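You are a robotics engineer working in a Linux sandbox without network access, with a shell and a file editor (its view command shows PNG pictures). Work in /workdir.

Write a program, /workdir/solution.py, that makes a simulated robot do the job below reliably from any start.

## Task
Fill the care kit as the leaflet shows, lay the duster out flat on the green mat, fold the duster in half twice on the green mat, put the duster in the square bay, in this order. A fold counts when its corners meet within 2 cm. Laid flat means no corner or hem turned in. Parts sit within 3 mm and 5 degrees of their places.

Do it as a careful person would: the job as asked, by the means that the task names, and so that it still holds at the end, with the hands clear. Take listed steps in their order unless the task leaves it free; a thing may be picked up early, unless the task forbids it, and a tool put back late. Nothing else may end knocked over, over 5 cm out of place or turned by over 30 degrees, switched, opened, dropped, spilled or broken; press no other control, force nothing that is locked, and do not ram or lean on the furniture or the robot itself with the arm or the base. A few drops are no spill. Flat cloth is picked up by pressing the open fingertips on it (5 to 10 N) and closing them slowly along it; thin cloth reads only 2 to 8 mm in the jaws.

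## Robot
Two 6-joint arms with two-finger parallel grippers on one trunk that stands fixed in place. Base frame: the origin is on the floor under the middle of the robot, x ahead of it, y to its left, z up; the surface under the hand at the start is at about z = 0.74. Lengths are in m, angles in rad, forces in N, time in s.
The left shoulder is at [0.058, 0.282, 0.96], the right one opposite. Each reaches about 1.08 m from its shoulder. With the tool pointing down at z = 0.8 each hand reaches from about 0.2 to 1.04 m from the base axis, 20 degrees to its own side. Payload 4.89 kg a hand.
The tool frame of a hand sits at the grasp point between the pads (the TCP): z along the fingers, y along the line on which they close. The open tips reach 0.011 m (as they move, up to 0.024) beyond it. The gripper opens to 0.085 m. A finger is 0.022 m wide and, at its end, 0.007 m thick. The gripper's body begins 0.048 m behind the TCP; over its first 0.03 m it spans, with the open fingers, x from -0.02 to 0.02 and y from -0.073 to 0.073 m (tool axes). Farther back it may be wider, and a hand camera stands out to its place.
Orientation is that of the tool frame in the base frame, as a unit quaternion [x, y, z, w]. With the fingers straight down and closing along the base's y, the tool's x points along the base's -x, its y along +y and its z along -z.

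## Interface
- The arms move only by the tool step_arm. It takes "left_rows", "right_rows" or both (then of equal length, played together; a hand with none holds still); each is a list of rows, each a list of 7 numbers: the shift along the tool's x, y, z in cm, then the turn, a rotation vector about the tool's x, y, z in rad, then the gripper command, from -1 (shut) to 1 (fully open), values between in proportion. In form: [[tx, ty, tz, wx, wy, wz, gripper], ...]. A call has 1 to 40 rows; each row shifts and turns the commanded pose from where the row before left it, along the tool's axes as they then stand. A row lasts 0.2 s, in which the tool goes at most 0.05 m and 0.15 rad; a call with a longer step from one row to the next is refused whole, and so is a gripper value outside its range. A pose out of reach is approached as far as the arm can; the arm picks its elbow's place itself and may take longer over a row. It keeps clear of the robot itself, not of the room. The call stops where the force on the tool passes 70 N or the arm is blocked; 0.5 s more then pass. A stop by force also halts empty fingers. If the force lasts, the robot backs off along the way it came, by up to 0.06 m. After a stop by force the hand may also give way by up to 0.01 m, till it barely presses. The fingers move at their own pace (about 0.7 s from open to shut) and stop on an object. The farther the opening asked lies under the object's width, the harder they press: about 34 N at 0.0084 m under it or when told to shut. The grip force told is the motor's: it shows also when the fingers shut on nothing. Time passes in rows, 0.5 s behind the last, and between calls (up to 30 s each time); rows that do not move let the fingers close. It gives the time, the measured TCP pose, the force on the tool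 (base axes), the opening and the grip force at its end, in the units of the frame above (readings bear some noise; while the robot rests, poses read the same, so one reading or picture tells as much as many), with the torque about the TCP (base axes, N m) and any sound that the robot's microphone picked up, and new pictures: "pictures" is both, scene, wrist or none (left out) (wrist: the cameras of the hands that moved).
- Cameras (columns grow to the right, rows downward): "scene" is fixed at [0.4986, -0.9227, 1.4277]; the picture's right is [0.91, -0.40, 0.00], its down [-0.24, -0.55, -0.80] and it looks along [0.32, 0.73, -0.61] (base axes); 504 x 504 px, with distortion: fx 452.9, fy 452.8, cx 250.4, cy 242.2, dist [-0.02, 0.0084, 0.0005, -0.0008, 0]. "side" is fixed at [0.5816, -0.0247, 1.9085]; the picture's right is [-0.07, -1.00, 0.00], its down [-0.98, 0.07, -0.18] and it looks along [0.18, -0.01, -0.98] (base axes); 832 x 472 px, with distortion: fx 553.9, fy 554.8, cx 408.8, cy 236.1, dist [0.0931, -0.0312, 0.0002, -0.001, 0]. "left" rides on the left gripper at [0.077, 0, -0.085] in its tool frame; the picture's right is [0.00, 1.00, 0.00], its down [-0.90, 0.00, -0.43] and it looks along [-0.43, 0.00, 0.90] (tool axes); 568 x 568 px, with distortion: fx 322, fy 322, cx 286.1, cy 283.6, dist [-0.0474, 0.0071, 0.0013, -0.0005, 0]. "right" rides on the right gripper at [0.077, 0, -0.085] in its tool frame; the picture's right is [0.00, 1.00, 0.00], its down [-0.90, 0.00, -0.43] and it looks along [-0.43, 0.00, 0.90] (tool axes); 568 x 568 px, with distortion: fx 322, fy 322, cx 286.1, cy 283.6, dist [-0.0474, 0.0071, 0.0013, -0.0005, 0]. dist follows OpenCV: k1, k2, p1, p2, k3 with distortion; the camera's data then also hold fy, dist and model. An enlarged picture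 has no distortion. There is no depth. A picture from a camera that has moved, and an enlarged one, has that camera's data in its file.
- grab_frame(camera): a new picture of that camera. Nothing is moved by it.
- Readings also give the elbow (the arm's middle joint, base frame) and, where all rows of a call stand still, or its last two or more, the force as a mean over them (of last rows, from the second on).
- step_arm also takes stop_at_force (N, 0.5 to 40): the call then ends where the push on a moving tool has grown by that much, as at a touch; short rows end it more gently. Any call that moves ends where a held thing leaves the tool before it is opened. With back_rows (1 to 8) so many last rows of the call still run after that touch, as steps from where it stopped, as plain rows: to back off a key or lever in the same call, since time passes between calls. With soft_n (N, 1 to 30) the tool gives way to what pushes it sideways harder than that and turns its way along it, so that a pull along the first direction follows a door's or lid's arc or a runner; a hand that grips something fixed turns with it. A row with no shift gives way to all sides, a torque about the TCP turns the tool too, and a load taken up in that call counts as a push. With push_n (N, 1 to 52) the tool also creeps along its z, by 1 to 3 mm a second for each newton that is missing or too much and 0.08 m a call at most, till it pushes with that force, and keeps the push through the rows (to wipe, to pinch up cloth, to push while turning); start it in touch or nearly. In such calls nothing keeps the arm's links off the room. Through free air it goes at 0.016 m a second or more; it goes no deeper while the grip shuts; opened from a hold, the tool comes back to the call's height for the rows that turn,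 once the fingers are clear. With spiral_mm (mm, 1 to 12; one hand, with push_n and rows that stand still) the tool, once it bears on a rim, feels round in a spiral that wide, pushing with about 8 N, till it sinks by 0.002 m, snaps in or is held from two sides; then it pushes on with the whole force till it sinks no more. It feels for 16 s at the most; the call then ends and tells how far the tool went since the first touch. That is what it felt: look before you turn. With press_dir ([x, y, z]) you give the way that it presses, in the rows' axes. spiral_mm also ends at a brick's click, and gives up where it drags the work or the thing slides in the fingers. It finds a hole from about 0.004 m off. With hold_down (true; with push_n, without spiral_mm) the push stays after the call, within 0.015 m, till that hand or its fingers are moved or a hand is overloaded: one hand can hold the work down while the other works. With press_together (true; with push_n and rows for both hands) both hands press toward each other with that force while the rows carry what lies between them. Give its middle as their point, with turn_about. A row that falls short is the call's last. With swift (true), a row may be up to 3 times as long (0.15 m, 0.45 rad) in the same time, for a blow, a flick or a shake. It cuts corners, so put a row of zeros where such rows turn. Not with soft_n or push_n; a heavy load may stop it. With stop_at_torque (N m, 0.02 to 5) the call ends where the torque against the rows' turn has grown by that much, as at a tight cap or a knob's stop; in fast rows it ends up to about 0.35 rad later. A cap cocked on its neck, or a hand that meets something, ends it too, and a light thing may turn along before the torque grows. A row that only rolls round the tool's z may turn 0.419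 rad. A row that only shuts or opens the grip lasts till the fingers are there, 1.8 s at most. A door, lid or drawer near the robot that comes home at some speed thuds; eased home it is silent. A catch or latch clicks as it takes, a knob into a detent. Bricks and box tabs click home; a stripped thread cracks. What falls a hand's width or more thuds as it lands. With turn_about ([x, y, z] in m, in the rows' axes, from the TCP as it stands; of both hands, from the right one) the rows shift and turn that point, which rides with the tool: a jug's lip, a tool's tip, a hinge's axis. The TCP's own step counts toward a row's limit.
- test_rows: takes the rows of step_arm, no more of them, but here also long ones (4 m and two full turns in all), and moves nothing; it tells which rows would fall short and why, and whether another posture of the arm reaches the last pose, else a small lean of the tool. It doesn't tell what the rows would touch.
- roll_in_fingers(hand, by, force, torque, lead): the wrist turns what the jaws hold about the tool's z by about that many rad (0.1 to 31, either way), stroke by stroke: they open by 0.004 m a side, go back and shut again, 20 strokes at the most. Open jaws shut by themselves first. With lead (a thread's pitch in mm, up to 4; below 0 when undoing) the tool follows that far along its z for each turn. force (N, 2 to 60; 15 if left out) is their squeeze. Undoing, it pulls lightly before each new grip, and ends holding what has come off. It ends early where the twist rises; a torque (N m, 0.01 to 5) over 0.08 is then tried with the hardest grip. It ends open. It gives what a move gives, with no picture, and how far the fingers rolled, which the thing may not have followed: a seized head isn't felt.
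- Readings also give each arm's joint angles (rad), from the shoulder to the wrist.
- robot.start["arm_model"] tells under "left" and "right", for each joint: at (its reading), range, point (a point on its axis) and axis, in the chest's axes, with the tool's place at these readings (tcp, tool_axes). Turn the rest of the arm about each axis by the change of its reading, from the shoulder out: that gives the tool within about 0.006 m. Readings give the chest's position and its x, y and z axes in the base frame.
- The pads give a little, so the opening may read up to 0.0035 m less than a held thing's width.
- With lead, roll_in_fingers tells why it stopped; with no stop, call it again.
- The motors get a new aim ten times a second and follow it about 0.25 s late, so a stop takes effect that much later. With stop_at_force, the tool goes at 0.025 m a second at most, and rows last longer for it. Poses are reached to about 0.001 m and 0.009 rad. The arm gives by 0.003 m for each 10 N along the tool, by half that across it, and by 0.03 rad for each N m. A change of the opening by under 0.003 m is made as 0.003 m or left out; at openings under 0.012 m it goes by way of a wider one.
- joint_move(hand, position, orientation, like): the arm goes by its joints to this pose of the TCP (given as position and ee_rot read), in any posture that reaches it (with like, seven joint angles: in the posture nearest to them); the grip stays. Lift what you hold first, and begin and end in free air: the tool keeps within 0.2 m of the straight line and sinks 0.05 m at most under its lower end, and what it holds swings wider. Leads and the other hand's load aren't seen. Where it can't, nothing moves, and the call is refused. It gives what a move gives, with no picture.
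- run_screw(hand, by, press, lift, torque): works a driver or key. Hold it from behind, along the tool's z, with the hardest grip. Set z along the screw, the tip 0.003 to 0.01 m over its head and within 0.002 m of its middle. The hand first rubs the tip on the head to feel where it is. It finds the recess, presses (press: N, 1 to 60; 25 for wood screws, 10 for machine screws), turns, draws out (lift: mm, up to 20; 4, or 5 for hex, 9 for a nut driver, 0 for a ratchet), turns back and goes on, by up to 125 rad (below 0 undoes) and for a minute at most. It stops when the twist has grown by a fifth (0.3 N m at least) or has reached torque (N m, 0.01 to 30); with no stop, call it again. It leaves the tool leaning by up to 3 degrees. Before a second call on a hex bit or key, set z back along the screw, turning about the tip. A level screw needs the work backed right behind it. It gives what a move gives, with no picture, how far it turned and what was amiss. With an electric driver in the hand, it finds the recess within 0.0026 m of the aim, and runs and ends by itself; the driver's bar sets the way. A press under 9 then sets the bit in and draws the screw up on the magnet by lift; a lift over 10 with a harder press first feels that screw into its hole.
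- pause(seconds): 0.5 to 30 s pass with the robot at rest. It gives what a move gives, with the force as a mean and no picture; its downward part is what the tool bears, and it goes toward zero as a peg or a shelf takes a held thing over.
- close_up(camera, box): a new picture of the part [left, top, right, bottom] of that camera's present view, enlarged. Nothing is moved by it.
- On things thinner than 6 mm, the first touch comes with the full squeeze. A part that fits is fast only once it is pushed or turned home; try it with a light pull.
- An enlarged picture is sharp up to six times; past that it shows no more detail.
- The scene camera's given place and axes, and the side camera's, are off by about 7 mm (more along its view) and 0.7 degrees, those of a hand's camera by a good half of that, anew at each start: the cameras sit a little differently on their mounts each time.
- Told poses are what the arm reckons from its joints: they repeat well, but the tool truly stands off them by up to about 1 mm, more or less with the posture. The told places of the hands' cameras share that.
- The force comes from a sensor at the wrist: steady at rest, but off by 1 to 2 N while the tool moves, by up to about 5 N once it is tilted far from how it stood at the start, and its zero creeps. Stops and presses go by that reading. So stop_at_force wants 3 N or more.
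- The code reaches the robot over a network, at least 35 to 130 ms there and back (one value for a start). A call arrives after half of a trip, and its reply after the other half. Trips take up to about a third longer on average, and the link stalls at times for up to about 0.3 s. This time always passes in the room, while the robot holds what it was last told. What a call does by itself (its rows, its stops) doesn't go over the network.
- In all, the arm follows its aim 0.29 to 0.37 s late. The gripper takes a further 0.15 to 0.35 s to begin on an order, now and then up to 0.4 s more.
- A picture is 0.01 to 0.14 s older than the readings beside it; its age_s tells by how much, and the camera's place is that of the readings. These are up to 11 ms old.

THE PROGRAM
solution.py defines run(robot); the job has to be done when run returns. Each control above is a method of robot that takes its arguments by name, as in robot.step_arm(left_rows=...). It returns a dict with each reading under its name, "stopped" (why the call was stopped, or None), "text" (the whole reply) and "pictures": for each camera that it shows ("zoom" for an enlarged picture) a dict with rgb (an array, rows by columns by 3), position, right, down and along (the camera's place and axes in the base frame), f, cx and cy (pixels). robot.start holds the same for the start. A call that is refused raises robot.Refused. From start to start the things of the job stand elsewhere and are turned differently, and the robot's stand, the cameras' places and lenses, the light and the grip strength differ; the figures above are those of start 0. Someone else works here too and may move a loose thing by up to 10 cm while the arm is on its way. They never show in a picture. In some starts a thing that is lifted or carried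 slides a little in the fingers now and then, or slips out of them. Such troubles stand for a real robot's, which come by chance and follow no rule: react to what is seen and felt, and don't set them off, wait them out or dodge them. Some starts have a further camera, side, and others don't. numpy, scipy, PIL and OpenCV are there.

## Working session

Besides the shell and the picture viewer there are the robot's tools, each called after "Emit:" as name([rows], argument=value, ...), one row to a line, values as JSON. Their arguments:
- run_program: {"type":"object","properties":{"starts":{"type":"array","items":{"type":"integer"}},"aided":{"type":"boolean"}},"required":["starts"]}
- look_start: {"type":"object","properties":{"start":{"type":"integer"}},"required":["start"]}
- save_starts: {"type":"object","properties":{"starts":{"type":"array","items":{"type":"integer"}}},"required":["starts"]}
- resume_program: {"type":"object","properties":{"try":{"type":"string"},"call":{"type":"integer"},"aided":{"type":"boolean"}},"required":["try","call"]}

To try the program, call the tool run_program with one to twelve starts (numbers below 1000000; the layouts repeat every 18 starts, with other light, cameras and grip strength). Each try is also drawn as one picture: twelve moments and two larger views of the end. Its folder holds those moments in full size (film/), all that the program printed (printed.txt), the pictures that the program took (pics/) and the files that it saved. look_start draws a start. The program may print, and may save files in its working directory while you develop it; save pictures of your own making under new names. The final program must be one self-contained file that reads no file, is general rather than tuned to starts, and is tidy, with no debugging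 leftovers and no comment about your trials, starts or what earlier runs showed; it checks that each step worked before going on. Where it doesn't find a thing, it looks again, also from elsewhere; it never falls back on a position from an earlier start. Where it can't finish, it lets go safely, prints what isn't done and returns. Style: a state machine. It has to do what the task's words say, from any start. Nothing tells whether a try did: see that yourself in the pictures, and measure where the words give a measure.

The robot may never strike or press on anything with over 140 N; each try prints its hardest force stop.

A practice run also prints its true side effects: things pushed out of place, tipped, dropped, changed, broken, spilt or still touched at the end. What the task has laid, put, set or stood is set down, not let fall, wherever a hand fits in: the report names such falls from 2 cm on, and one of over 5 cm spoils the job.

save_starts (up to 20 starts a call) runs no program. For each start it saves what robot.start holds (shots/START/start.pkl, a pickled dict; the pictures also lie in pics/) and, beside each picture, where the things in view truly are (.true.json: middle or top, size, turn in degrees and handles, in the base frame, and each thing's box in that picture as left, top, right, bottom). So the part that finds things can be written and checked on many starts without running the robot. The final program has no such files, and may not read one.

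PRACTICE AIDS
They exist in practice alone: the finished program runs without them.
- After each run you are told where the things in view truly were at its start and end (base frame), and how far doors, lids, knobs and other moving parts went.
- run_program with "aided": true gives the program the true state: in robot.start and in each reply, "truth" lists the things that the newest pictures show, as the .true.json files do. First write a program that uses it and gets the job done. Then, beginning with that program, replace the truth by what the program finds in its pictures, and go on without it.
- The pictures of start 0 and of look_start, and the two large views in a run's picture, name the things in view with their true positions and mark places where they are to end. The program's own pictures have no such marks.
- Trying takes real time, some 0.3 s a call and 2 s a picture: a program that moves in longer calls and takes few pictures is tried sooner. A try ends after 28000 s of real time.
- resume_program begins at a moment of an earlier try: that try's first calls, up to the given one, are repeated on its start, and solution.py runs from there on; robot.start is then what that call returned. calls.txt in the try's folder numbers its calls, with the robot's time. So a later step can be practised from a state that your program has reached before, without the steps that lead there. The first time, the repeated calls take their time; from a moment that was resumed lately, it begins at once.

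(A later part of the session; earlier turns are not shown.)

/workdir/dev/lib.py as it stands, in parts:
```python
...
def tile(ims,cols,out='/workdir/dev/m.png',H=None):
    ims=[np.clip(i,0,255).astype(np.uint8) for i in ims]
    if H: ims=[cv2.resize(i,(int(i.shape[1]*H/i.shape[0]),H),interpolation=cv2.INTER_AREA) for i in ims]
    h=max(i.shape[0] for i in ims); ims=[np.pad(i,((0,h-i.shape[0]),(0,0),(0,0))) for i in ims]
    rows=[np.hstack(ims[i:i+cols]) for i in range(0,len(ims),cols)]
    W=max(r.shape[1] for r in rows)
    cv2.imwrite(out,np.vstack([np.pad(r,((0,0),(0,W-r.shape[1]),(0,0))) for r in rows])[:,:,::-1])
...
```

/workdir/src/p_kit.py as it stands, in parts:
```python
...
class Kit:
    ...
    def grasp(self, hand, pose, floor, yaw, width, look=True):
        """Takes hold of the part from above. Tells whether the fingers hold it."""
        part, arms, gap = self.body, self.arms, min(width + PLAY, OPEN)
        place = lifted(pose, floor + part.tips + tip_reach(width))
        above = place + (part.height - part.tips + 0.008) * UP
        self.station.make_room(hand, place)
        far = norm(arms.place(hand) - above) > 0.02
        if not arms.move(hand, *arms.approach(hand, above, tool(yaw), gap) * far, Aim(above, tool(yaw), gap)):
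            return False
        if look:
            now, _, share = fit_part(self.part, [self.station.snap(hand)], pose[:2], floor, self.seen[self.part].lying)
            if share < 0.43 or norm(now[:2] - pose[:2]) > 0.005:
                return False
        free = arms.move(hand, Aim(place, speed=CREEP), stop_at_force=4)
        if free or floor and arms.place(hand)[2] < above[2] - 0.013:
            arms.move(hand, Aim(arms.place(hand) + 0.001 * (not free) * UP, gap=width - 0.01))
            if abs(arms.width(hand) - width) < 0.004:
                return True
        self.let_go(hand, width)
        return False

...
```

Emit:
run_program(starts=[108,109,110,111,112,113,114,115,116,117,118,119], aided=true)

```text
start 108: the program crashed; ended at 42 s after 21 calls; force stops 0; side effects: none; picture: runs/061_start108/film.png
truly, at the start (base frame, m): wax tin middle [0.717, 0.124, 0.753], turned -7.0 degrees; horsehair brush middle [0.655, 0.313, 0.756], turned 100.0 degrees; balm bottle middle [0.783, 0.352, 0.779], turned 119.0 degrees; edge slicker middle [0.623, 0.407, 0.771], turned -7.0 degrees; duster middle [0.932, 0.204, 0.762], its own corners [[0.94, 0.323, 0.745], [0.909, 0.206, 0.741], [1.024, 0.117, 0.741], [0.875, 0.274, 0.76]], 20% lying open; green mat top [0.79, -0.11, 0.74], turned -90.0 degrees; square bay top [0.738, -0.42, 0.745], turned -90.0 degrees; care kit tray middle [0.78, -0.42, 0.751], turned -90.0 degrees
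truly, at the end (base frame, m): wax tin middle [0.717, 0.124, 0.753], turned -7.0 degrees; horsehair brush middle [0.655, 0.313, 0.756], turned 100.0 degrees; balm bottle middle [0.783, 0.352, 0.779], turned 119.0 degrees; edge slicker middle [0.623, 0.407, 0.771], turned -7.0 degrees; duster middle [0.932, 0.204, 0.762], its own corners [[0.94, 0.323, 0.745], [0.909, 0.206, 0.741], [1.024, 0.117, 0.741], [0.875, 0.274, 0.76]], 20% lying open; green mat top [0.79, -0.11, 0.74], turned -90.0 degrees; square bay top [0.738, -0.42, 0.745], turned -90.0 degrees; care kit tray middle [0.78, -0.42, 0.751], turned -90.0 degrees
Not done: the brush is not in its pocket; the tin is not in its pocket; the slicker is not in its pocket; the bottle is not in its pocket; the duster is not laid flat; the duster is not folded twice; the duster is not in the bay
Traceback (most recent call last):
  File "<string>", line 83, in run
  File "/workdir/src/y_run.py", line 58, in run
    Job(robot).run()
    ~~~~~~~~~~~~~~^^
  File "/workdir/src/y_run.py", line 21, in run
    state = state()
  File "<string>", line 41, in wrapped
  File "/workdir/src/p_kit.py", line 57, in stage_part
    if self.grasp(hand, pose, floor, yaw, width, look=not floor):
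       ~~~~~~~~~~^^^^^^^^^^^^^^^^^^^^^^^^^^^^^^^^^^^^^^^^^^^^^^^
  File "<string>", line 41, in wrapped
  File "/workdir/src/p_kit.py", line 295, in grasp
    if not arms.move(hand, *arms.approach(hand, above, tool(yaw), gap) * far, Aim(above, tool(yaw), gap)):
                            ~~~~~~~~~~~~~~~~~~~~~~~~~~~~~~~~~~~~~~~~~~~^~~~~
TypeError: can't multiply sequence by non-int of type 'numpy.bool'

start 109: the program ran to its end; ended at 2032 s after 750 calls; force stops 0; side effects: none; picture: runs/061_start109/film.png
truly, at the start (base frame, m): wax tin middle [0.648, 0.208, 0.753], turned 125.0 degrees; horsehair brush middle [0.775, 0.412, 0.756], turned -111.0 degrees; balm bottle middle [0.661, 0.297, 0.779], turned -122.0 degrees; edge slicker middle [0.644, 0.377, 0.771], turned 76.0 degrees; duster middle [0.904, 0.266, 0.764], its own corners [[0.924, 0.386, 0.745], [0.893, 0.266, 0.741], [0.989, 0.158, 0.741], [0.868, 0.337, 0.78]], 20% lying open; green mat top [0.79, -0.01, 0.74], turned -90.0 degrees; square bay top [0.738, -0.32, 0.745], turned -90.0 degrees; care kit tray middle [0.78, -0.32, 0.751], turned -90.0 degrees
truly, at the end (base frame, m): wax tin middle [0.621, 0.543, 0.753], turned -145.0 degrees; horsehair brush middle [0.775, 0.412, 0.756], turned -111.0 degrees; balm bottle middle [0.69, 0.542, 0.779], turned -31.0 degrees; edge slicker middle [0.644, 0.377, 0.771], turned 76.0 degrees; duster middle [0.71, -0.075, 0.746], its own corners [[0.78, -0.142, 0.744], [0.781, -0.146, 0.741], [0.778, -0.136, 0.761], [0.782, -0.126, 0.744]], 26% lying open; green mat top [0.79, -0.01, 0.74], turned -90.0 degrees; square bay top [0.738, -0.32, 0.745], turned -90.0 degrees; care kit tray middle [0.78, -0.32, 0.751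], turned -90.0 degrees
Stopped: the duster's corners cannot be made to meet
Not done: the brush is not in its pocket; the tin is not in its pocket; the slicker is not in its pocket; the bottle is not in its pocket; the duster is not folded twice

start 110: the program crashed; ended at 41 s after 21 calls; force stops 0; side effects: none; picture: runs/061_start110/film.png
truly, at the start (base frame, m): wax tin middle [0.65, 0.256, 0.753], turned -92.0 degrees; horsehair brush middle [0.724, 0.436, 0.756], turned 81.0 degrees; balm bottle middle [0.719, 0.243, 0.779], turned 159.0 degrees; edge slicker middle [0.715, 0.308, 0.771], turned 84.0 degrees; duster middle [0.882, 0.293, 0.758], its own corners [[0.834, 0.402, 0.741], [0.89, 0.309, 0.741], [0.984, 0.25, 0.741], [0.81, 0.273, 0.741]], 23% lying open; green mat top [0.79, -0.01, 0.74], turned -90.0 degrees; square bay top [0.738, -0.32, 0.745], turned -90.0 degrees
truly, at the end (base frame, m): wax tin middle [0.65, 0.256, 0.753], turned -92.0 degrees; horsehair brush middle [0.724, 0.436, 0.756], turned 81.0 degrees; balm bottle middle [0.719, 0.243, 0.779], turned 159.0 degrees; edge slicker middle [0.715, 0.308, 0.771], turned 84.0 degrees; duster middle [0.882, 0.293, 0.758], its own corners [[0.834, 0.402, 0.741], [0.89, 0.309, 0.741], [0.984, 0.25, 0.741], [0.81, 0.273, 0.741]], 23% lying open; green mat top [0.79, -0.01, 0.74], turned -90.0 degrees; square bay top [0.738, -0.32, 0.745], turned -90.0 degrees; care kit tray middle [0.78, -0.32, 0.751], turned -90.0 degrees; door lever middle [0.389, 0.772, 1.021], turned to -0.0 degrees (shut 0.0, open 40.0)
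truly, parts that move: door lever turns from 0 (shut) to 40 (open) degrees: -0 at the start, -0 to -0 on the way, -0 at the end
Not done: the brush is not in its pocket; the tin is not in its pocket; the slicker is not in its pocket; the bottle is not in its pocket; the duster is not laid flat; the duster is not folded twice; the duster is not in the bay
Traceback (most recent call last):
  File "<string>", line 83, in run
  File "/workdir/src/y_run.py", line 58, in run
    Job(robot).run()
    ~~~~~~~~~~~~~~^^
  File "/workdir/src/y_run.py", line 21, in run
    state = state()
  File "<string>", line 41, in wrapped
  File "/workdir/src/p_kit.py", line 57, in stage_part
    if self.grasp(hand, pose, floor, yaw, width, look=not floor):
       ~~~~~~~~~~^^^^^^^^^^^^^^^^^^^^^^^^^^^^^^^^^^^^^^^^^^^^^^^
  File "<string>", line 41, in wrapped
  File "/workdir/src/p_kit.py", line 295, in grasp
    if not arms.move(hand, *arms.approach(hand, above, tool(yaw), gap) * far, Aim(above, tool(yaw), gap)):
                            ~~~~~~~~~~~~~~~~~~~~~~~~~~~~~~~~~~~~~~~~~~~^~~~~
TypeError: can't multiply sequence by non-int of type 'numpy.bool'

start 111: the program ran to its end; ended at 1240 s after 455 calls; force stops 0; side effects: care brush on the floor; picture: runs/061_start111/film.png
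truly, at the start (base frame, m): wax tin middle [0.725, 0.244, 0.753], turned -62.0 degrees; horsehair brush middle [0.645, 0.254, 0.756], turned 6.0 degrees; balm bottle middle [0.671, 0.442, 0.779], turned -17.0 degrees; edge slicker middle [0.757, 0.354, 0.771], turned 117.0 degrees; duster middle [0.907, 0.333, 0.762], its own corners [[0.869, 0.446, 0.741], [0.887, 0.329, 0.741], [0.985, 0.302, 0.742], [0.839, 0.326, 0.741]], 18% lying open; green mat top [0.79, 0.04, 0.74], turned -90.0 degrees; square bay top [0.738, -0.27, 0.745], turned -90.0 degrees; care kit tray middle [0.78, -0.27, 0.751], turned -90.0 degrees
truly, at the end (base frame, m): wax tin middle [0.62, 0.595, 0.753], turned 29.0 degrees; horsehair brush middle [-0.267, 0.759, 0.016], turned 117.0 degrees; balm bottle middle [0.761, 0.595, 0.779], turned 73.0 degrees; edge slicker middle [0.83, 0.595, 0.771], turned -152.0 degrees; duster middle [0.741, -0.041, 0.746], its own corners [[0.756, -0.108, 0.753], [0.79, -0.116, 0.758], [0.784, -0.106, 0.741], [0.787, -0.098, 0.741]], 25% lying open; green mat top [0.79, 0.04, 0.74], turned -90.0 degrees; square bay top [0.738, -0.27, 0.745], turned -90.0 degrees; care kit tray middle [0.78, -0.27, 0.751], turned -90.0 degrees
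Stopped: the duster's corners cannot be made to meet
Not done: the brush is not in its pocket; the tin is not in its pocket; the slicker is not in its pocket; the bottle is not in its pocket; the duster is not folded twice; the duster is not in the bay

start 112: the program crashed; ended at 39 s after 21 calls; force stops 0; side effects: none; picture: runs/061_start112/film.png
truly, at the start (base frame, m): wax tin middle [0.737, 0.375, 0.753], turned -107.0 degrees; horsehair brush middle [0.655, 0.277, 0.756], turned 103.0 degrees; balm bottle middle [0.735, 0.095, 0.779], turned -133.0 degrees; edge slicker middle [0.689, 0.195, 0.771], turned -44.0 degrees; duster middle [0.901, 0.139, 0.76], its own corners [[0.847, 0.231, 0.741], [0.878, 0.127, 0.741], [1.02, 0.078, 0.746], [0.834, 0.138, 0.741]], 20% lying open; green mat top [0.79, -0.11, 0.74], turned -90.0 degrees; square bay top [0.738, -0.42, 0.745], turned -90.0 degrees; care kit tray middle [0.78, -0.42, 0.751], turned -90.0 degrees
truly, at the end (base frame, m): wax tin middle [0.737, 0.375, 0.753], turned -107.0 degrees; horsehair brush middle [0.655, 0.277, 0.756], turned 103.0 degrees; balm bottle middle [0.735, 0.095, 0.779], turned -133.0 degrees; edge slicker middle [0.689, 0.195, 0.771], turned -44.0 degrees; duster middle [0.901, 0.139, 0.76], its own corners [[0.847, 0.231, 0.741], [0.878, 0.127, 0.741], [1.02, 0.078, 0.746], [0.834, 0.138, 0.741]], 20% lying open; green mat top [0.79, -0.11, 0.74], turned -90.0 degrees; square bay top [0.738, -0.42, 0.745], turned -90.0 degrees; care kit tray middle [0.78, -0.42, 0.751], turned -90.0 degrees; door lever middle [0.389, 0.672, 1.021], turned to -0.0 degrees (shut 0.0, open 40.0)
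truly, parts that move: door lever turns from 0 (shut) to 40 (open) degrees: -0 at the start, -0 to -0 on the way, -0 at the end
Not done: the brush is not in its pocket; the tin is not in its pocket; the slicker is not in its pocket; the bottle is not in its pocket; the duster is not laid flat; the duster is not folded twice; the duster is not in the bay
Traceback (most recent call last):
  File "<string>", line 83, in run
  File "/workdir/src/y_run.py", line 58, in run
    Job(robot).run()
    ~~~~~~~~~~~~~~^^
  File "/workdir/src/y_run.py", line 21, in run
    state = state()
  File "<string>", line 41, in wrapped
  File "/workdir/src/p_kit.py", line 57, in stage_part
    if self.grasp(hand, pose, floor, yaw, width, look=not floor):
       ~~~~~~~~~~^^^^^^^^^^^^^^^^^^^^^^^^^^^^^^^^^^^^^^^^^^^^^^^
  File "<string>", line 41, in wrapped
  File "/workdir/src/p_kit.py", line 295, in grasp
    if not arms.move(hand, *arms.approach(hand, above, tool(yaw), gap) * far, Aim(above, tool(yaw), gap)):
                            ~~~~~~~~~~~~~~~~~~~~~~~~~~~~~~~~~~~~~~~~~~~^~~~~
TypeError: can't multiply sequence by non-int of type 'numpy.bool'

start 113: the program ran to its end; ended at 1254 s after 459 calls; force stops 0; side effects: none; picture: runs/061_start113/film.png
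truly, at the start (base frame, m): wax tin middle [0.761, 0.271, 0.753], turned -130.0 degrees; horsehair brush middle [0.619, 0.165, 0.756], turned -153.0 degrees; balm bottle middle [0.717, 0.155, 0.779], turned 28.0 degrees; edge slicker middle [0.801, 0.351, 0.771], turned -61.0 degrees; duster middle [0.873, 0.178, 0.758], its own corners [[0.896, 0.301, 0.741], [0.901, 0.198, 0.741], [0.909, 0.027, 0.741], [0.828, 0.225, 0.742]], 28% lying open; green mat top [0.79, -0.11, 0.74], turned -90.0 degrees; square bay top [0.738, -0.42, 0.745], turned -90.0 degrees; care kit tray middle [0.78, -0.42, 0.751], turned -90.0 degrees; care kit leaflet middle [1.073, -0.368, 0.873], turned -89.0 degrees; door lever middle [0.389, 0.672, 1.021], turned to -0.0 degrees (shut 0.0, open 40.0)
truly, at the end (base frame, m): wax tin middle [0.619, 0.444, 0.753], turned -42.0 degrees; horsehair brush middle [0.689, 0.442, 0.756], turned 0.0 degrees; balm bottle middle [0.761, 0.444, 0.779], turned 117.0 degrees; edge slicker middle [0.801, 0.351, 0.771], turned -61.0 degrees; duster middle [0.693, -0.092, 0.743], its own corners [[0.627, 0.058, 0.746], [0.626, 0.052, 0.744], [0.628, -0.24, 0.744], [0.631, -0.233, 0.745]], 50% lying open; green mat top [0.79, -0.11, 0.74], turned -90.0 degrees; square bay top [0.737, -0.42, 0.745], turned -90.0 degrees; care kit tray middle [0.78, -0.42, 0.751], turned -90.0 degrees
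truly, parts that move: door lever turns from 0 (shut) to 40 (open) degrees: -0 at the start, -0 to -0 on the way, -0 at the end
Stopped: the duster's corners cannot be made to meet
Not done: the brush is not in its pocket; the tin is not in its pocket; the slicker is not in its pocket; the bottle is not in its pocket; the duster is not folded twice

start 114: the program crashed; ended at 41 s after 21 calls; force stops 0; side effects: none; picture: runs/061_start114/film.png
truly, at the start (base frame, m): wax tin middle [0.645, 0.245, 0.753], turned -101.0 degrees; horsehair brush middle [0.695, 0.333, 0.756], turned 3.0 degrees; balm bottle middle [0.677, 0.44, 0.779], turned -100.0 degrees; edge slicker middle [0.719, 0.254, 0.771], turned -26.0 degrees; duster middle [0.878, 0.357, 0.759], its own corners [[0.849, 0.472, 0.741], [0.886, 0.369, 0.741], [0.976, 0.265, 0.741], [0.866, 0.414, 0.781]], 23% lying open; green mat top [0.79, 0.04, 0.74], turned -90.0 degrees; square bay top [0.738, -0.27, 0.745], turned -90.0 degrees; care kit tray middle [0.78, -0.27, 0.751], turned -90.0 degrees
truly, at the end (base frame, m): wax tin middle [0.645, 0.245, 0.753], turned -101.0 degrees; horsehair brush middle [0.695, 0.333, 0.756], turned 3.0 degrees; balm bottle middle [0.677, 0.44, 0.779], turned -100.0 degrees; edge slicker middle [0.719, 0.254, 0.771], turned -26.0 degrees; duster middle [0.878, 0.357, 0.759], its own corners [[0.849, 0.472, 0.741], [0.886, 0.369, 0.741], [0.976, 0.265, 0.741], [0.866, 0.414, 0.781]], 23% lying open; green mat top [0.79, 0.04, 0.74], turned -90.0 degrees; square bay top [0.738, -0.27, 0.745], turned -90.0 degrees; care kit tray middle [0.78, -0.27, 0.751], turned -90.0 degrees; door lever middle [0.389, 0.822, 1.021], turned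 to -0.0 degrees (shut 0.0, open 40.0)
truly, parts that move: door lever turns from 0 (shut) to 40 (open) degrees: -0 at the start, -0 to -0 on the way, -0 at the end
Not done: the brush is not in its pocket; the tin is not in its pocket; the slicker is not in its pocket; the bottle is not in its pocket; the duster is not laid flat; the duster is not folded twice; the duster is not in the bay
Traceback (most recent call last):
  File "<string>", line 83, in run
  File "/workdir/src/y_run.py", line 58, in run
    Job(robot).run()
    ~~~~~~~~~~~~~~^^
  File "/workdir/src/y_run.py", line 21, in run
    state = state()
  File "<string>", line 41, in wrapped
  File "/workdir/src/p_kit.py", line 57, in stage_part
    if self.grasp(hand, pose, floor, yaw, width, look=not floor):
       ~~~~~~~~~~^^^^^^^^^^^^^^^^^^^^^^^^^^^^^^^^^^^^^^^^^^^^^^^
  File "<string>", line 41, in wrapped
  File "/workdir/src/p_kit.py", line 295, in grasp
    if not arms.move(hand, *arms.approach(hand, above, tool(yaw), gap) * far, Aim(above, tool(yaw), gap)):
                            ~~~~~~~~~~~~~~~~~~~~~~~~~~~~~~~~~~~~~~~~~~~^~~~~
TypeError: can't multiply sequence by non-int of type 'numpy.bool'

start 115: the program ran to its end; ended at 1070 s after 396 calls; force stops 0; side effects: none; picture: runs/061_start115/film.png
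truly, at the start (base frame, m): wax tin middle [0.757, 0.08, 0.753], turned 15.0 degrees; horsehair brush middle [0.734, 0.421, 0.756], turned 161.0 degrees; balm bottle middle [0.712, 0.317, 0.779], turned 154.0 degrees; edge slicker middle [0.654, 0.25, 0.771], turned -138.0 degrees; duster middle [0.909, 0.246, 0.764], its own corners [[0.899, 0.364, 0.743], [0.932, 0.26, 0.741], [1.003, 0.158, 0.741], [0.856, 0.279, 0.758]], 19% lying open; green mat top [0.79, -0.01, 0.74], turned -90.0 degrees; square bay top [0.738, -0.32, 0.745], turned -90.0 degrees; care kit tray middle [0.78, -0.32, 0.751], turned -90.0 degrees
truly, at the end (base frame, m): wax tin middle [0.735, 0.171, 0.753], turned 40.0 degrees; horsehair brush middle [0.734, 0.421, 0.756], turned 161.0 degrees; balm bottle middle [0.691, 0.547, 0.779], turned -117.0 degrees; edge slicker middle [0.76, 0.544, 0.771], turned -49.0 degrees; duster middle [0.74, -0.324, 0.749], its own corners [[0.8, -0.248, 0.749], [0.817, -0.261, 0.747], [0.817, -0.259, 0.746], [0.803, -0.255, 0.754]], 27% lying open; green mat top [0.79, -0.01, 0.74], turned -90.0 degrees; square bay top [0.738, -0.32, 0.745], turned -90.0 degrees; care kit tray middle [0.78, -0.32, 0.751], turned -90.0 degrees; door lever middle [0.389, 0.772, 1.021], turned to -0.0 degrees (shut 0.0, open 40.0)
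truly, parts that move: door lever turns from 0 (shut) to 40 (open) degrees: -0 at the start, -0 to -0 on the way, -0 at the end
Not done: the brush is not in its pocket; the tin is not in its pocket; the slicker is not in its pocket; the bottle is not in its pocket

start 116: the program crashed; ended at 41 s after 21 calls; force stops 0; side effects: none; picture: runs/061_start116/film.png
truly, at the start (base frame, m): wax tin middle [0.599, 0.109, 0.753], turned -32.0 degrees; horsehair brush middle [0.726, 0.311, 0.756], turned 166.0 degrees; balm bottle middle [0.708, 0.154, 0.779], turned -64.0 degrees; edge slicker middle [0.606, 0.276, 0.771], turned 16.0 degrees; duster middle [0.925, 0.159, 0.758], its own corners [[0.902, 0.267, 0.741], [0.908, 0.163, 0.741], [1.028, 0.046, 0.741], [0.827, 0.156, 0.741]], 31% lying open; green mat top [0.79, -0.11, 0.74], turned -90.0 degrees; square bay top [0.738, -0.42, 0.745], turned -90.0 degrees
truly, at the end (base frame, m): wax tin middle [0.599, 0.109, 0.753], turned -32.0 degrees; horsehair brush middle [0.726, 0.311, 0.756], turned 166.0 degrees; balm bottle middle [0.708, 0.154, 0.779], turned -64.0 degrees; edge slicker middle [0.606, 0.276, 0.771], turned 16.0 degrees; duster middle [0.925, 0.159, 0.758], its own corners [[0.902, 0.267, 0.741], [0.908, 0.163, 0.741], [1.028, 0.046, 0.741], [0.827, 0.156, 0.741]], 31% lying open; green mat top [0.79, -0.11, 0.74], turned -90.0 degrees; square bay top [0.738, -0.42, 0.745], turned -90.0 degrees; care kit tray middle [0.78, -0.42, 0.751], turned -90.0 degrees
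Not done: the brush is not in its pocket; the tin is not in its pocket; the slicker is not in its pocket; the bottle is not in its pocket; the duster is not laid flat; the duster is not folded twice; the duster is not in the bay
Traceback (most recent call last):
  File "<string>", line 83, in run
  File "/workdir/src/y_run.py", line 58, in run
    Job(robot).run()
    ~~~~~~~~~~~~~~^^
  File "/workdir/src/y_run.py", line 21, in run
    state = state()
  File "<string>", line 41, in wrapped
  File "/workdir/src/p_kit.py", line 57, in stage_part
    if self.grasp(hand, pose, floor, yaw, width, look=not floor):
       ~~~~~~~~~~^^^^^^^^^^^^^^^^^^^^^^^^^^^^^^^^^^^^^^^^^^^^^^^
  File "<string>", line 41, in wrapped
  File "/workdir/src/p_kit.py", line 295, in grasp
    if not arms.move(hand, *arms.approach(hand, above, tool(yaw), gap) * far, Aim(above, tool(yaw), gap)):
                            ~~~~~~~~~~~~~~~~~~~~~~~~~~~~~~~~~~~~~~~~~~~^~~~~
TypeError: can't multiply sequence by non-int of type 'numpy.bool'

start 117: the program ran to its end; ended at 2012 s after 751 calls; force stops 0; side effects: none; picture: runs/061_start117/film.png
truly, at the start (base frame, m): wax tin middle [0.632, 0.248, 0.753], turned 54.0 degrees; horsehair brush middle [0.633, 0.386, 0.756], turned -170.0 degrees; balm bottle middle [0.713, 0.309, 0.779], turned 73.0 degrees; edge slicker middle [0.752, 0.253, 0.771], turned 0.0 degrees; duster middle [0.918, 0.38, 0.761], its own corners [[0.906, 0.497, 0.742], [0.922, 0.397, 0.741], [1.011, 0.267, 0.741], [0.853, 0.414, 0.748]], 20% lying open; green mat top [0.79, 0.04, 0.74], turned -90.0 degrees; square bay top [0.738, -0.27, 0.745], turned -90.0 degrees; care kit tray middle [0.78, -0.27, 0.751], turned -90.0 degrees
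truly, at the end (base frame, m): wax tin middle [0.619, 0.594, 0.753], turned 144.0 degrees; horsehair brush middle [0.633, 0.386, 0.756], turned -170.0 degrees; balm bottle middle [0.692, 0.594, 0.779], turned 168.0 degrees; edge slicker middle [0.76, 0.593, 0.771], turned 90.0 degrees; duster middle [0.736, -0.27, 0.749], its own corners [[0.668, -0.199, 0.75], [0.663, -0.201, 0.746], [0.672, -0.205, 0.769], [0.675, -0.205, 0.767]], 26% lying open; green mat top [0.79, 0.04, 0.74], turned -90.0 degrees; square bay top [0.738, -0.27, 0.745], turned -90.0 degrees; care kit tray middle [0.78, -0.27, 0.751], turned -90.0 degrees
truly, parts that move: door lever turns from 0 (shut) to 40 (open) degrees: -0 at the start, -0 to -0 on the way, -0 at the end
Not done: the brush is not in its pocket; the tin is not in its pocket; the slicker is not in its pocket; the bottle is not in its pocket

start 118: the program crashed; ended at 41 s after 21 calls; force stops 0; side effects: none; picture: runs/061_start118/film.png
truly, at the start (base frame, m): wax tin middle [0.703, 0.125, 0.753], turned -79.0 degrees; horsehair brush middle [0.764, 0.264, 0.756], turned 173.0 degrees; balm bottle middle [0.825, 0.404, 0.779], turned -2.0 degrees; edge slicker middle [0.633, 0.197, 0.771], turned -123.0 degrees; duster middle [0.896, 0.14, 0.76], its own corners [[0.869, 0.259, 0.741], [0.862, 0.141, 0.741], [0.998, 0.04, 0.741], [0.838, 0.138, 0.741]], 23% lying open; green mat top [0.79, -0.11, 0.74], turned -90.0 degrees; square bay top [0.738, -0.42, 0.745], turned -90.0 degrees
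truly, at the end (base frame, m): wax tin middle [0.703, 0.125, 0.753], turned -79.0 degrees; horsehair brush middle [0.764, 0.264, 0.756], turned 173.0 degrees; balm bottle middle [0.825, 0.404, 0.779], turned -2.0 degrees; edge slicker middle [0.633, 0.197, 0.771], turned -123.0 degrees; duster middle [0.896, 0.14, 0.76], its own corners [[0.869, 0.259, 0.741], [0.862, 0.141, 0.741], [0.998, 0.04, 0.741], [0.838, 0.138, 0.741]], 23% lying open; green mat top [0.79, -0.11, 0.74], turned -90.0 degrees; square bay top [0.738, -0.42, 0.745], turned -90.0 degrees; care kit tray middle [0.78, -0.42, 0.751], turned -90.0 degrees
Not done: the brush is not in its pocket; the tin is not in its pocket; the slicker is not in its pocket; the bottle is not in its pocket; the duster is not laid flat; the duster is not folded twice; the duster is not in the bay
Traceback (most recent call last):
  File "<string>", line 83, in run
  File "/workdir/src/y_run.py", line 58, in run
    Job(robot).run()
    ~~~~~~~~~~~~~~^^
  File "/workdir/src/y_run.py", line 21, in run
    state = state()
  File "<string>", line 41, in wrapped
  File "/workdir/src/p_kit.py", line 57, in stage_part
    if self.grasp(hand, pose, floor, yaw, width, look=not floor):
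       ~~~~~~~~~~^^^^^^^^^^^^^^^^^^^^^^^^^^^^^^^^^^^^^^^^^^^^^^^
  File "<string>", line 41, in wrapped
  File "/workdir/src/p_kit.py", line 295, in grasp
    if not arms.move(hand, *arms.approach(hand, above, tool(yaw), gap) * far, Aim(above, tool(yaw), gap)):
                            ~~~~~~~~~~~~~~~~~~~~~~~~~~~~~~~~~~~~~~~~~~~^~~~~
TypeError: can't multiply sequence by non-int of type 'numpy.bool'

start 119: the program ran to its end; ended at 1651 s after 623 calls; force stops 0; side effects: none; picture: runs/061_start119/film.png
truly, at the start (base frame, m): wax tin middle [0.68, 0.097, 0.753], turned -55.0 degrees; horsehair brush middle [0.765, 0.266, 0.756], turned 81.0 degrees; balm bottle middle [0.664, 0.328, 0.779], turned 53.0 degrees; edge slicker middle [0.706, 0.194, 0.771], turned -118.0 degrees; duster middle [0.932, 0.16, 0.759], its own corners [[0.89, 0.26, 0.741], [0.92, 0.167, 0.741], [1.008, 0.124, 0.745], [0.856, 0.118, 0.741]], 22% lying open; green mat top [0.79, -0.11, 0.74], turned -90.0 degrees; square bay top [0.738, -0.42, 0.745], turned -90.0 degrees
truly, at the end (base frame, m): wax tin middle [0.619, 0.445, 0.753], turned 34.0 degrees; horsehair brush middle [0.69, 0.447, 0.756], turned 180.0 degrees; balm bottle middle [0.664, 0.328, 0.779], turned 53.0 degrees; edge slicker middle [0.761, 0.446, 0.771], turned -31.0 degrees; duster middle [0.742, -0.418, 0.749], its own corners [[0.809, -0.344, 0.748], [0.813, -0.347, 0.746], [0.805, -0.354, 0.765], [0.804, -0.353, 0.762]], 27% lying open; green mat top [0.79, -0.11, 0.74], turned -90.0 degrees; square bay top [0.738, -0.42, 0.745], turned -90.0 degrees; care kit tray middle [0.78, -0.42, 0.751], turned -90.0 degrees; door lever middle [0.389, 0.672, 1.021], turned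 to -0.0 degrees (shut 0.0, open 40.0)
truly, parts that move: door lever turns from 0 (shut) to 40 (open) degrees: -0 at the start, -0 to -0 on the way, -0 at the end
Not done: the brush is not in its pocket; the tin is not in its pocket; the slicker is not in its pocket; the bottle is not in its pocket
```

```bash
cd /workdir; python3 dev/ops.py 061 109 111 113 115 117 119; python3 dev/offs.py 061; grep -H -E 'CURLS|ridges|TEXT' runs/061_*/log.txt | cut -c10-200
```

```text
start109 [0:0.18] corner [1:0.46] hem [2:0.82] smooth [3:0.92 289x291 c[4,2,3] z 10 2 0 0] hem [4:0.37] hem [5:0.28] hem [6:0.33] corner [7:0.41] hem [8:0.54] hem [9:0.81] smooth [10:0.90 264x294 c[2,15,3,6] z 0 0 0 0] brush_ [11:0.90 283x293 c[4,14,6,7] z 0 0 0 0] hem [12:0.87 259x296 c[2,5,7,5] z 0 3 0 0] smooth [13:0.95 291x294 c[2,14,2,3] z 3 0 0 0] brush_ [14:0.96 291x294 c[1,17,2,3] z 3 0 0 0] turn_r [15:0.94 294x286 c[19,7,8,3] z 0 0 0 0] untuck [16:0.97 295x291 c[2,2,5,1] z 3 0 0 0] [17:0.96 295x290 c[3,3,3,3] z 3 0 0 0] stretc [18:0.49 147x295 F1 3D2 xy1 z 0 2 1 0] [19:0.49 295x146 F1 3D3 xy2 z 0 2 1 0] turn_s fold_a [20:0.25 147x148 F2 3D18 xy8 z 16 15 2 0] pack [21:0.24 146x146 F2 3D15 xy5 z 20 20 6 5] start_ [22:0.19] [23:0.19] corner [24:0.37] hem-FAIL [25:0.40] hem [26:0.39] hem [27:0.44] hem-FAIL [28:0.36] hem [29:0.49] hem [30:0.57] hem [31:0.88 281x286 c[1,8,3] z 2 0 21 7] hem-FAIL [32:0.65] hem [33:0.30] hem [34:0.32] hem [35:0.46] corner [36:0.42] hem [37:0.46] hem [38:0.83] hem [39:0.92 278x295 c[2,7,7,11] z 2 6 7 7] smooth [40:0.95 289x293 c[2,1,4,11] z 0 6 9 7] brush_ [41:0.95 289x293 c[1,0,5,7] z 0 6 9 9] [42:0.95 290x291 c[4,3,2,6] z 0 7 6 9] stretc [43:0.47 144x293 F1 3D18 xy14 z 2 0 0 12] [44:0.48 290x145 F1 3D18 xy13 z 2 0 0 12] turn_s fold_a [45:0.24 145x147 F2 3D22 xy20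 z 3 0 20 3]

start111 [0:0.18] corner [1:0.38] hem-FAIL [2:0.39] hem [3:0.39] hem-FAIL [4:0.40] hem [5:0.91 292x288 c[4,1,11] z 18 9 0 0] hem [6:0.36] hem [7:0.62] hem [8:0.96 292x293 c[6,5,4,13] z 7 2 0 0] smooth [9:0.97 294x293 c[5,5,1,11] z 7 2 0 0] brush_ [10:0.97 294x293 c[5,4,1,6] z 7 2 0 0] [11:0.97 294x294 c[5,3,1,6] z 6 1 0 0] stretc [12:0.49 148x295 F1 3D3 xy2 z 0 6 7 2] [13:0.49 295x147 F1 3D4 xy3 z 0 6 8 2] turn_s fold_a [14:0.26 156x148 F2 3D26 xy24 z 12 2 3 8] start_ [15:0.27 159x148 F2 3D26 xy24 z 12 2 3 8] corner [16:0.31] hem [17:0.44] hem [18:0.60] hem [19:0.85 258x294 c[3,8,2,12] z 8 7 0 16] smooth [20:0.91 290x292 c[2,8,2,8] z 10 8 0 15] hem [21:0.94 288x290 c[3,12,4,6] z 0 8 0 13] smooth [22:0.95 292x291 c[4,12,3,6] z 0 8 0 14] brush_ [23:0.96 293x291 c[4,7,3,5] z 0 8 0 12] [24:0.96 292x292 c[5,7,4,4] z 4 8 0 12] stretc [25:0.47 142x294 F1 3D8 xy7 z 3 11 0 0] [26:0.48 294x144 F1 3D8 xy8 z 2 10 1 0] turn_s fold_a [27:0.24 142x149 F2 3D35 xy34 z 12 17 0 0]

start113 [0:0.27] corner [1:0.37] hem [2:0.46] hem-FAIL [3:0.58] hem [4:0.91 286x286 c[1,3,6] z 2 5 6 0] smooth [5:0.95 291x292 c[1,3,4,0] z 0 5 6 2] [6:0.95 292x290 c[6,3,4,1] z 0 4 4 2] stretc [7:0.49 147x295 F1 3D4 xy3 z 3 0 0 3] [8:0.49 294x146 F1 3D4 xy3 z 3 0 0 3] turn_s fold_a [9:0.25 148x149 F2 3D13 xy10 z 3 13 0 4] pack [10:0.25 148x147 F2 3D13 xy12 z 8 18 5 9] start_ [11:0.20 140x138 F2 3D58 xy58 z 0 11 0 0] [12:0.20 142x137 F2 3D58 xy58 z 0 11 0 0] corner [13:0.35] hem [14:0.39] hem [15:0.49 156x283 F1 3D51 xy51 z 6 9 6 0] hem [16:0.28] hem-FAIL [17:0.17] corner [18:0.36] hem-FAIL [19:0.33] hem [20:0.46] hem [21:0.44] hem [22:0.52] hem [23:0.91 282x292 c[2,5,2,23] z 4 17 7 0] smooth [24:0.94 288x290 c[1,1,5,1] z 3 11 2 0] [25:0.95 290x291 c[1,3,3,2] z 0 5 2 0] stretc [26:0.48 145x296 F1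 3D7 xy7 z 5 3 3 4]

start115 [0:0.18] corner [1:0.39] hem [2:0.43] hem [3:0.91 283x286 c[1,1,7,2] z 0 1 1 13] smooth [4:0.95 293x290 c[5,2,5,9] z 0 1 0 13] brush_ [5:0.95 292x289 c[5,2,6,5] z 0 1 0 10] [6:0.95 291x289 c[4,3,5,4] z 0 1 0 9] stretc [7:0.49 147x297 F1 3D12 xy6 z 0 0 0 11] [8:0.50 298x147 F1 3D11 xy6 z 0 0 0 10] turn_s fold_a [9:0.25 148x149 F2 3D16 xy12 z 0 11 12 6] pack [10:0.24 147x146 F2 3D17 xy12 z 5 17 17 12] start_ [11:0.30] [12:0.30] corner [13:0.32] hem [14:0.41] hem [15:0.91 282x289 c[2,2,1,9] z 1 0 9 0] smooth [16:0.96 292x292 c[4,3,1,5] z 0 0 9 0] [17:0.96 292x291 c[2,5,2,6] z 0 0 5 0] stretc [18:0.49 147x296 F1 3D6 xy6 z 9 1 0 6] [19:0.49 294x146 F1 3D6 xy6 z 8 2 0 6] turn_s fold_a [20:0.25 147x153 F2 3D22 xy22 z 3 1 0 9] pack [21:0.25 153x146 F2 3D21 xy21 z 8 6 5 13]

start117 [0:0.18] corner [1:0.29] hem [2:0.24] hem [3:0.58] hem [4:0.39] hem-FAIL [5:0.38] hem [6:0.29] hem [7:0.61] corner [8:0.32] hem [9:0.49] hem [10:0.94 287x292 c[11,8,6,6] z 7 0 0 3] smooth [11:0.95 292x291 c[13,5,3,6] z 8 0 0 5] brush_ [12:0.95 292x291 c[12,6,2,6] z 8 0 0 5] untuck [13:0.96 293x292 c[3,6,3,6] z 7 0 0 5] [14:0.94 289x290 c[3,4,2,6] z 4 0 0 3] stretc [15:0.48 146x293 F1 3D11 xy11 z 6 2 5 0] [16:0.48 291x145 F1 3D12 xy11 z 6 2 5 0] turn_s fold_a [17:0.25 145x153 F2 3D23 xy18 z 12 2 4 22] pack [18:0.25 152x146 F2 3D22 xy16 z 14 7 5 22] start_ [19:0.30] [20:0.30] corner [21:0.34] hem [22:0.36] hem [23:0.64] hem [24:0.39] hem-FAIL [25:0.38] hem [26:0.54 166x301 F1 3D55 xy55 z 3 0 6 0] hem [27:0.94 289x291 c[4,21,0,12] z 0 14 16 0] smooth [28:0.95 292x292 c[3,19,3,12] z 0 14 14 0] brush_ [29:0.96 292x294 c[4,20,3,12] z 0 12 14 0] turn_r [30:0.96 295x291 c[19,1,12,5] z 0 11 14 0] untuck [31:0.97 295x292 c[6,3,12,3] z 0 11 9 0] brush_ [32:0.97 295x292 c[6,3,9,4] z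 0 15 9 0] [33:0.90 293x285 c[11,1,6,2] z 0 25 9 0] stretc [34:0.90 293x285 c[12,1,11,2] z 0 25 9 0] hem [35:0.92 286x289 c[16,2,1,5] z 1 15 6 0] smooth [36:0.96 293x291 c[13,2,10,4] z 1 14 6 0] brush_ [37:0.96 294x292 c[15,2,6,3] z 1 12 6 0] untuck [38:0.97 295x293 c[8,3,6,5] z 1 12 4 0] [39:0.96 293x290 c[1,3,3,3] z 2 11 1 0] stretc [40:0.49 148x295 F1 3D7 xy6 z 4 0 0 2] [41:0.49 295x146 F1 3D7 xy7 z 3 0 0 2] turn_s fold_a [42:0.25 147x150 F2 3D27 xy16 z 5 0 25 20] pack [43:0.24 148x145 F2 3D25 xy12 z 9 5 28 26]

start119 [0:0.23] corner [1:0.30] hem [2:0.45] hem [3:0.89 288x285 c[3,1,11,5] z 19 5 11 0] hem [4:0.87 260x292 c[7,1,13,5] z 0 2 8 0] smooth [5:0.95 292x290 c[3,1,8,3] z 0 3 5 0] [6:0.96 293x290 c[4,4,6,1] z 0 2 4 0] stretc [7:0.49 148x296 F1 3D9 xy6 z 8 9 0 7] [8:0.49 296x147 F1 3D9 xy6 z 8 9 0 8] turn_s fold_a [9:0.25 146x151 F2 3D17 xy14 z 5 5 16 5] pack [10:0.25 150x146 F2 3D14 xy14 z 9 9 19 9] start_ [11:0.21] [12:0.20] corner [13:0.47] hem [14:0.45] hem [15:0.40] hem-FAIL [16:0.40] hem [17:0.35] corner [18:0.43] hem [19:0.43] hem [20:0.77] hem [21:0.38] hem-FAIL [22:0.44] hem-FAIL [23:0.49] hem [24:0.56] corner [25:0.47] hem [26:0.53] hem [27:0.87 272x284 c[8,3,13,9] z 0 9 0 0] smooth [28:0.94 291x288 c[9,2,11,5] z 0 9 2 0] brush_ [29:0.94 290x288 c[7,3,11,5] z 0 8 2 0] turn_r [30:0.94 290x287 c[9,5,4,12] z 0 8 3 0] untuck [31:0.94 291x288 c[6,7,3,5] z 0 9 3 0] [32:0.94 291x288 c[6,3,3,3] z 0 8 4 0] stretc [33:0.49 148x294 F1 3D7 xy7 z 3 0 0 2] [34:0.49 295x146 F1 3D9 xy9 z 3 0 0 2] turn_s fold_a [35:0.25 148x148 F2 3D23 xy11 z 4 0 21 18] pack [36:0.25 147x149 F2 3D21 xy10 z 7 5 24 21]

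109 20 pac strip 295.0 146.0 box 147.0 148.0 flaw 2 far [0, 0, 2] [0, 0, 0] near [-8, -2, 16] [-7, -3, 15] shift [-8. -3.]  pack
109 21 bay strip 295.0 146.0 box 146.0 146.0 flaw 2 far [0, 0, 6] [0, 0, 5] near [-5, -2, 20] [-3, -4, 20] shift [-4. -3.]  <lambda>
109 45 pac strip 290.0 145.0 box 145.0 147.0 flaw 2 far [1, -2, 0] [-1, 2, 3] near [-3, 8, 20] [1, 18, 3] shift [-1. 13.]  start_over
111 14 pac strip 295.0 147.0 box 156.0 148.0 flaw 2 far [-1, 0, 3] [1, 0, 2] near [23, 6, 12] [22, 5, 8] shift [22.  5.]  start_over
111 27 pac strip 294.0 144.0 box 142.0 149.0 flaw 5 far [1, 4, 0] [-1, -4, 0] near [-29, -7, 12] [5, -14, 17] shift [-12. -10.]  start_over
113 9 pac strip 294.0 146.0 box 148.0 149.0 flaw 2 far [2, -1, 0] [-2, 1, 4] near [7, -6, 3] [-1, -5, 13] shift [ 3. -5.]  pack
113 10 bay strip 294.0 146.0 box 148.0 147.0 flaw 3 far [1, -1, 5] [-1, 1, 9] near [8, -7, 8] [2, -6, 18] shift [ 5. -7.]  <lambda>
115 9 pac strip 298.0 147.0 box 148.0 149.0 flaw 2 far [1, 1, 0] [-1, -1, 6] near [10, -6, 12] [4, -5, 11] shift [ 7. -6.]  pack
115 10 bay strip 298.0 147.0 box 147.0 146.0 flaw 3 far [0, 1, 5] [0, -1, 12] near [10, -7, 17] [6, -7, 17] shift [ 8. -7.]  <lambda>
115 20 pac strip 294.0 146.0 box 147.0 153.0 flaw 3 far [3, 0, 0] [-3, 0, 1] near [12, 16, 3] [3, 13, 9] shift [ 7. 15.]  pack
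115 21 bay strip 294.0 146.0 box 153.0 146.0 flaw 6 far [1, 0, 5] [-1, 0, 6] near [12, 17, 8] [5, 14, 13] shift [ 9. 15.]  <lambda>
117 17 pac strip 291.0 145.0 box 145.0 153.0 flaw 2 far [5, -3, 4] [-5, 3, 2] near [11, 12, 12] [4, 9, 22] shift [ 7. 11.]  pack
117 18 bay strip 291.0 145.0 box 152.0 146.0 flaw 4 far [1, -2, 5] [-1, 2, 7] near [10, 13, 14] [7, 12, 22] shift [ 8. 13.]  <lambda>
117 42 pac strip 295.0 146.0 box 147.0 150.0 flaw 3 far [1, -3, 5] [-1, 3, 0] near [-6, -8, 25] [-7, -12, 20] shift [ -7. -10.]  pack
117 43 bay strip 295.0 146.0 box 148.0 145.0 flaw 2 far [1, -2, 9] [-1, 2, 5] near [-5, -7, 28] [-5, -10, 26] shift [-5. -8.]  <lambda>
119 9 pac strip 296.0 147.0 box 146.0 151.0 flaw 2 far [3, -1, 5] [-3, 1, 5] near [5, -10, 16] [7, -10, 5] shift [  6. -10.]  pack
119 10 bay strip 296.0 147.0 box 150.0 146.0 flaw 3 far [3, -1, 9] [-3, 1, 9] near [3, -8, 19] [8, -9, 9] shift [ 5. -9.]  <lambda>
119 35 pac strip 295.0 146.0 box 148.0 148.0 flaw 2 far [1, 2, 4] [-1, -2, 0] near [-8, 6, 21] [-8, 7, 18] shift [-8.  6.]  pack
119 36 bay strip 295.0 146.0 box 147.0 149.0 flaw 2 far [2, 2, 7] [-2, -2, 5] near [-8, 6, 24] [-7, 7, 21] shift [-8.  7.]  <lambda>
start109/log.txt:CURLS (-0.0008214,0.002515) [np.float64(0.0), np.float64(0.003)]
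start109/log.txt:ridges() -> 0
start109/log.txt:ridges() -> 5e-06
start109/log.txt:ridges() -> 0
start109/log.txt:   TEXT left hand out of reach, approached as far as the arm can: row 2 (row 2: the arm would meet the other arm; short by 0.003 m and 0.017 rad)
start109/log.txt:CURLS (0.003783,0.005942) [np.float64(0.006), np.float64(0.007)]
start109/log.txt:ridges() -> 7e-06
start109/log.txt:ridges() -> 0.000871
start111/log.txt:CURLS (0.007512,0.006267) [np.float64(0.006), np.float64(0.001)]
start111/log.txt:ridges() -> 0
start111/log.txt:CURLS (0.005173,0.01444) [np.float64(0.004), np.float64(0.012)]
start111/log.txt:ridges() -> 1.6e-05
start111/log.txt:ridges() -> 0.000728
start113/log.txt:CURLS (0.00414,0.005092) [np.float64(0.004), np.float64(0.004)]
start113/log.txt:ridges() -> 0
start113/log.txt:ridges() -> 0
start113/log.txt:ridges() -> 0
start113/log.txt:CURLS (0.005265,0.003925) [np.float64(0.005), np.float64(0.002)]
start113/log.txt:ridges() -> 0.000336
start115/log.txt:CURLS (0.001467,0.002485) [np.float64(0.0), np.float64(0.001)]
start115/log.txt:ridges() -> 0
start115/log.txt:ridges() -> 0
start115/log.txt:ridges() -> 0
start115/log.txt:CURLS (0.001621,0.006243) [np.float64(0.0), np.float64(0.005)]
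start115/log.txt:ridges() -> 0
start115/log.txt:ridges() -> 8e-06
start115/log.txt:ridges() -> 0
start117/log.txt:CURLS (0.002628,0.001283) [np.float64(0.003), np.float64(0.0)]
start117/log.txt:ridges() -> 0
start117/log.txt:ridges() -> 0
start117/log.txt:ridges() -> 0
start117/log.txt:CURLS (0.01016,0.001248) [np.float64(0.011), np.float64(0.001)]
start117/log.txt:ridges() -> 0
start117/log.txt:ridges() -> 0
start117/log.txt:ridges() -> 0
start119/log.txt:CURLS (0.0005317,0.003472) [np.float64(0.0), np.float64(0.004)]
start119/log.txt:ridges() -> 0
start119/log.txt:ridges() -> 0
start119/log.txt:ridges() -> 0
start119/log.txt:CURLS (0.001794,0.006373) [np.float64(0.004), np.float64(0.008)]
start119/log.txt:ridges() -> 1e-06
start119/log.txt:ridges() -> 0
start119/log.txt:ridges() -> 0
```

```bash
cd /workdir; sed -i 's/far = norm(arms.place(hand) - above) > 0.02/far = bool(norm(arms.place(hand) - above) > 0.02)/' src/p_kit.py; python3 - <<'EOF'
exec(open('/workdir/dev/lib.py').read())
fs=sorted(glob.glob('/workdir/runs/061_start*/z*.png')); print(fs)
tile([cv2.imread(f)[:,:,::-1] for f in fs],4,H=380)
EOF
```

```text
['/workdir/runs/061_start109/z00.png', '/workdir/runs/061_start109/z01.png', '/workdir/runs/061_start111/z00.png', '/workdir/runs/061_start111/z01.png', '/workdir/runs/061_start113/z00.png', '/workdir/runs/061_start115/z00.png', '/workdir/runs/061_start115/z01.png', '/workdir/runs/061_start117/z00.png', '/workdir/runs/061_start117/z01.png', '/workdir/runs/061_start119/z00.png', '/workdir/runs/061_start119/z01.png']
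```

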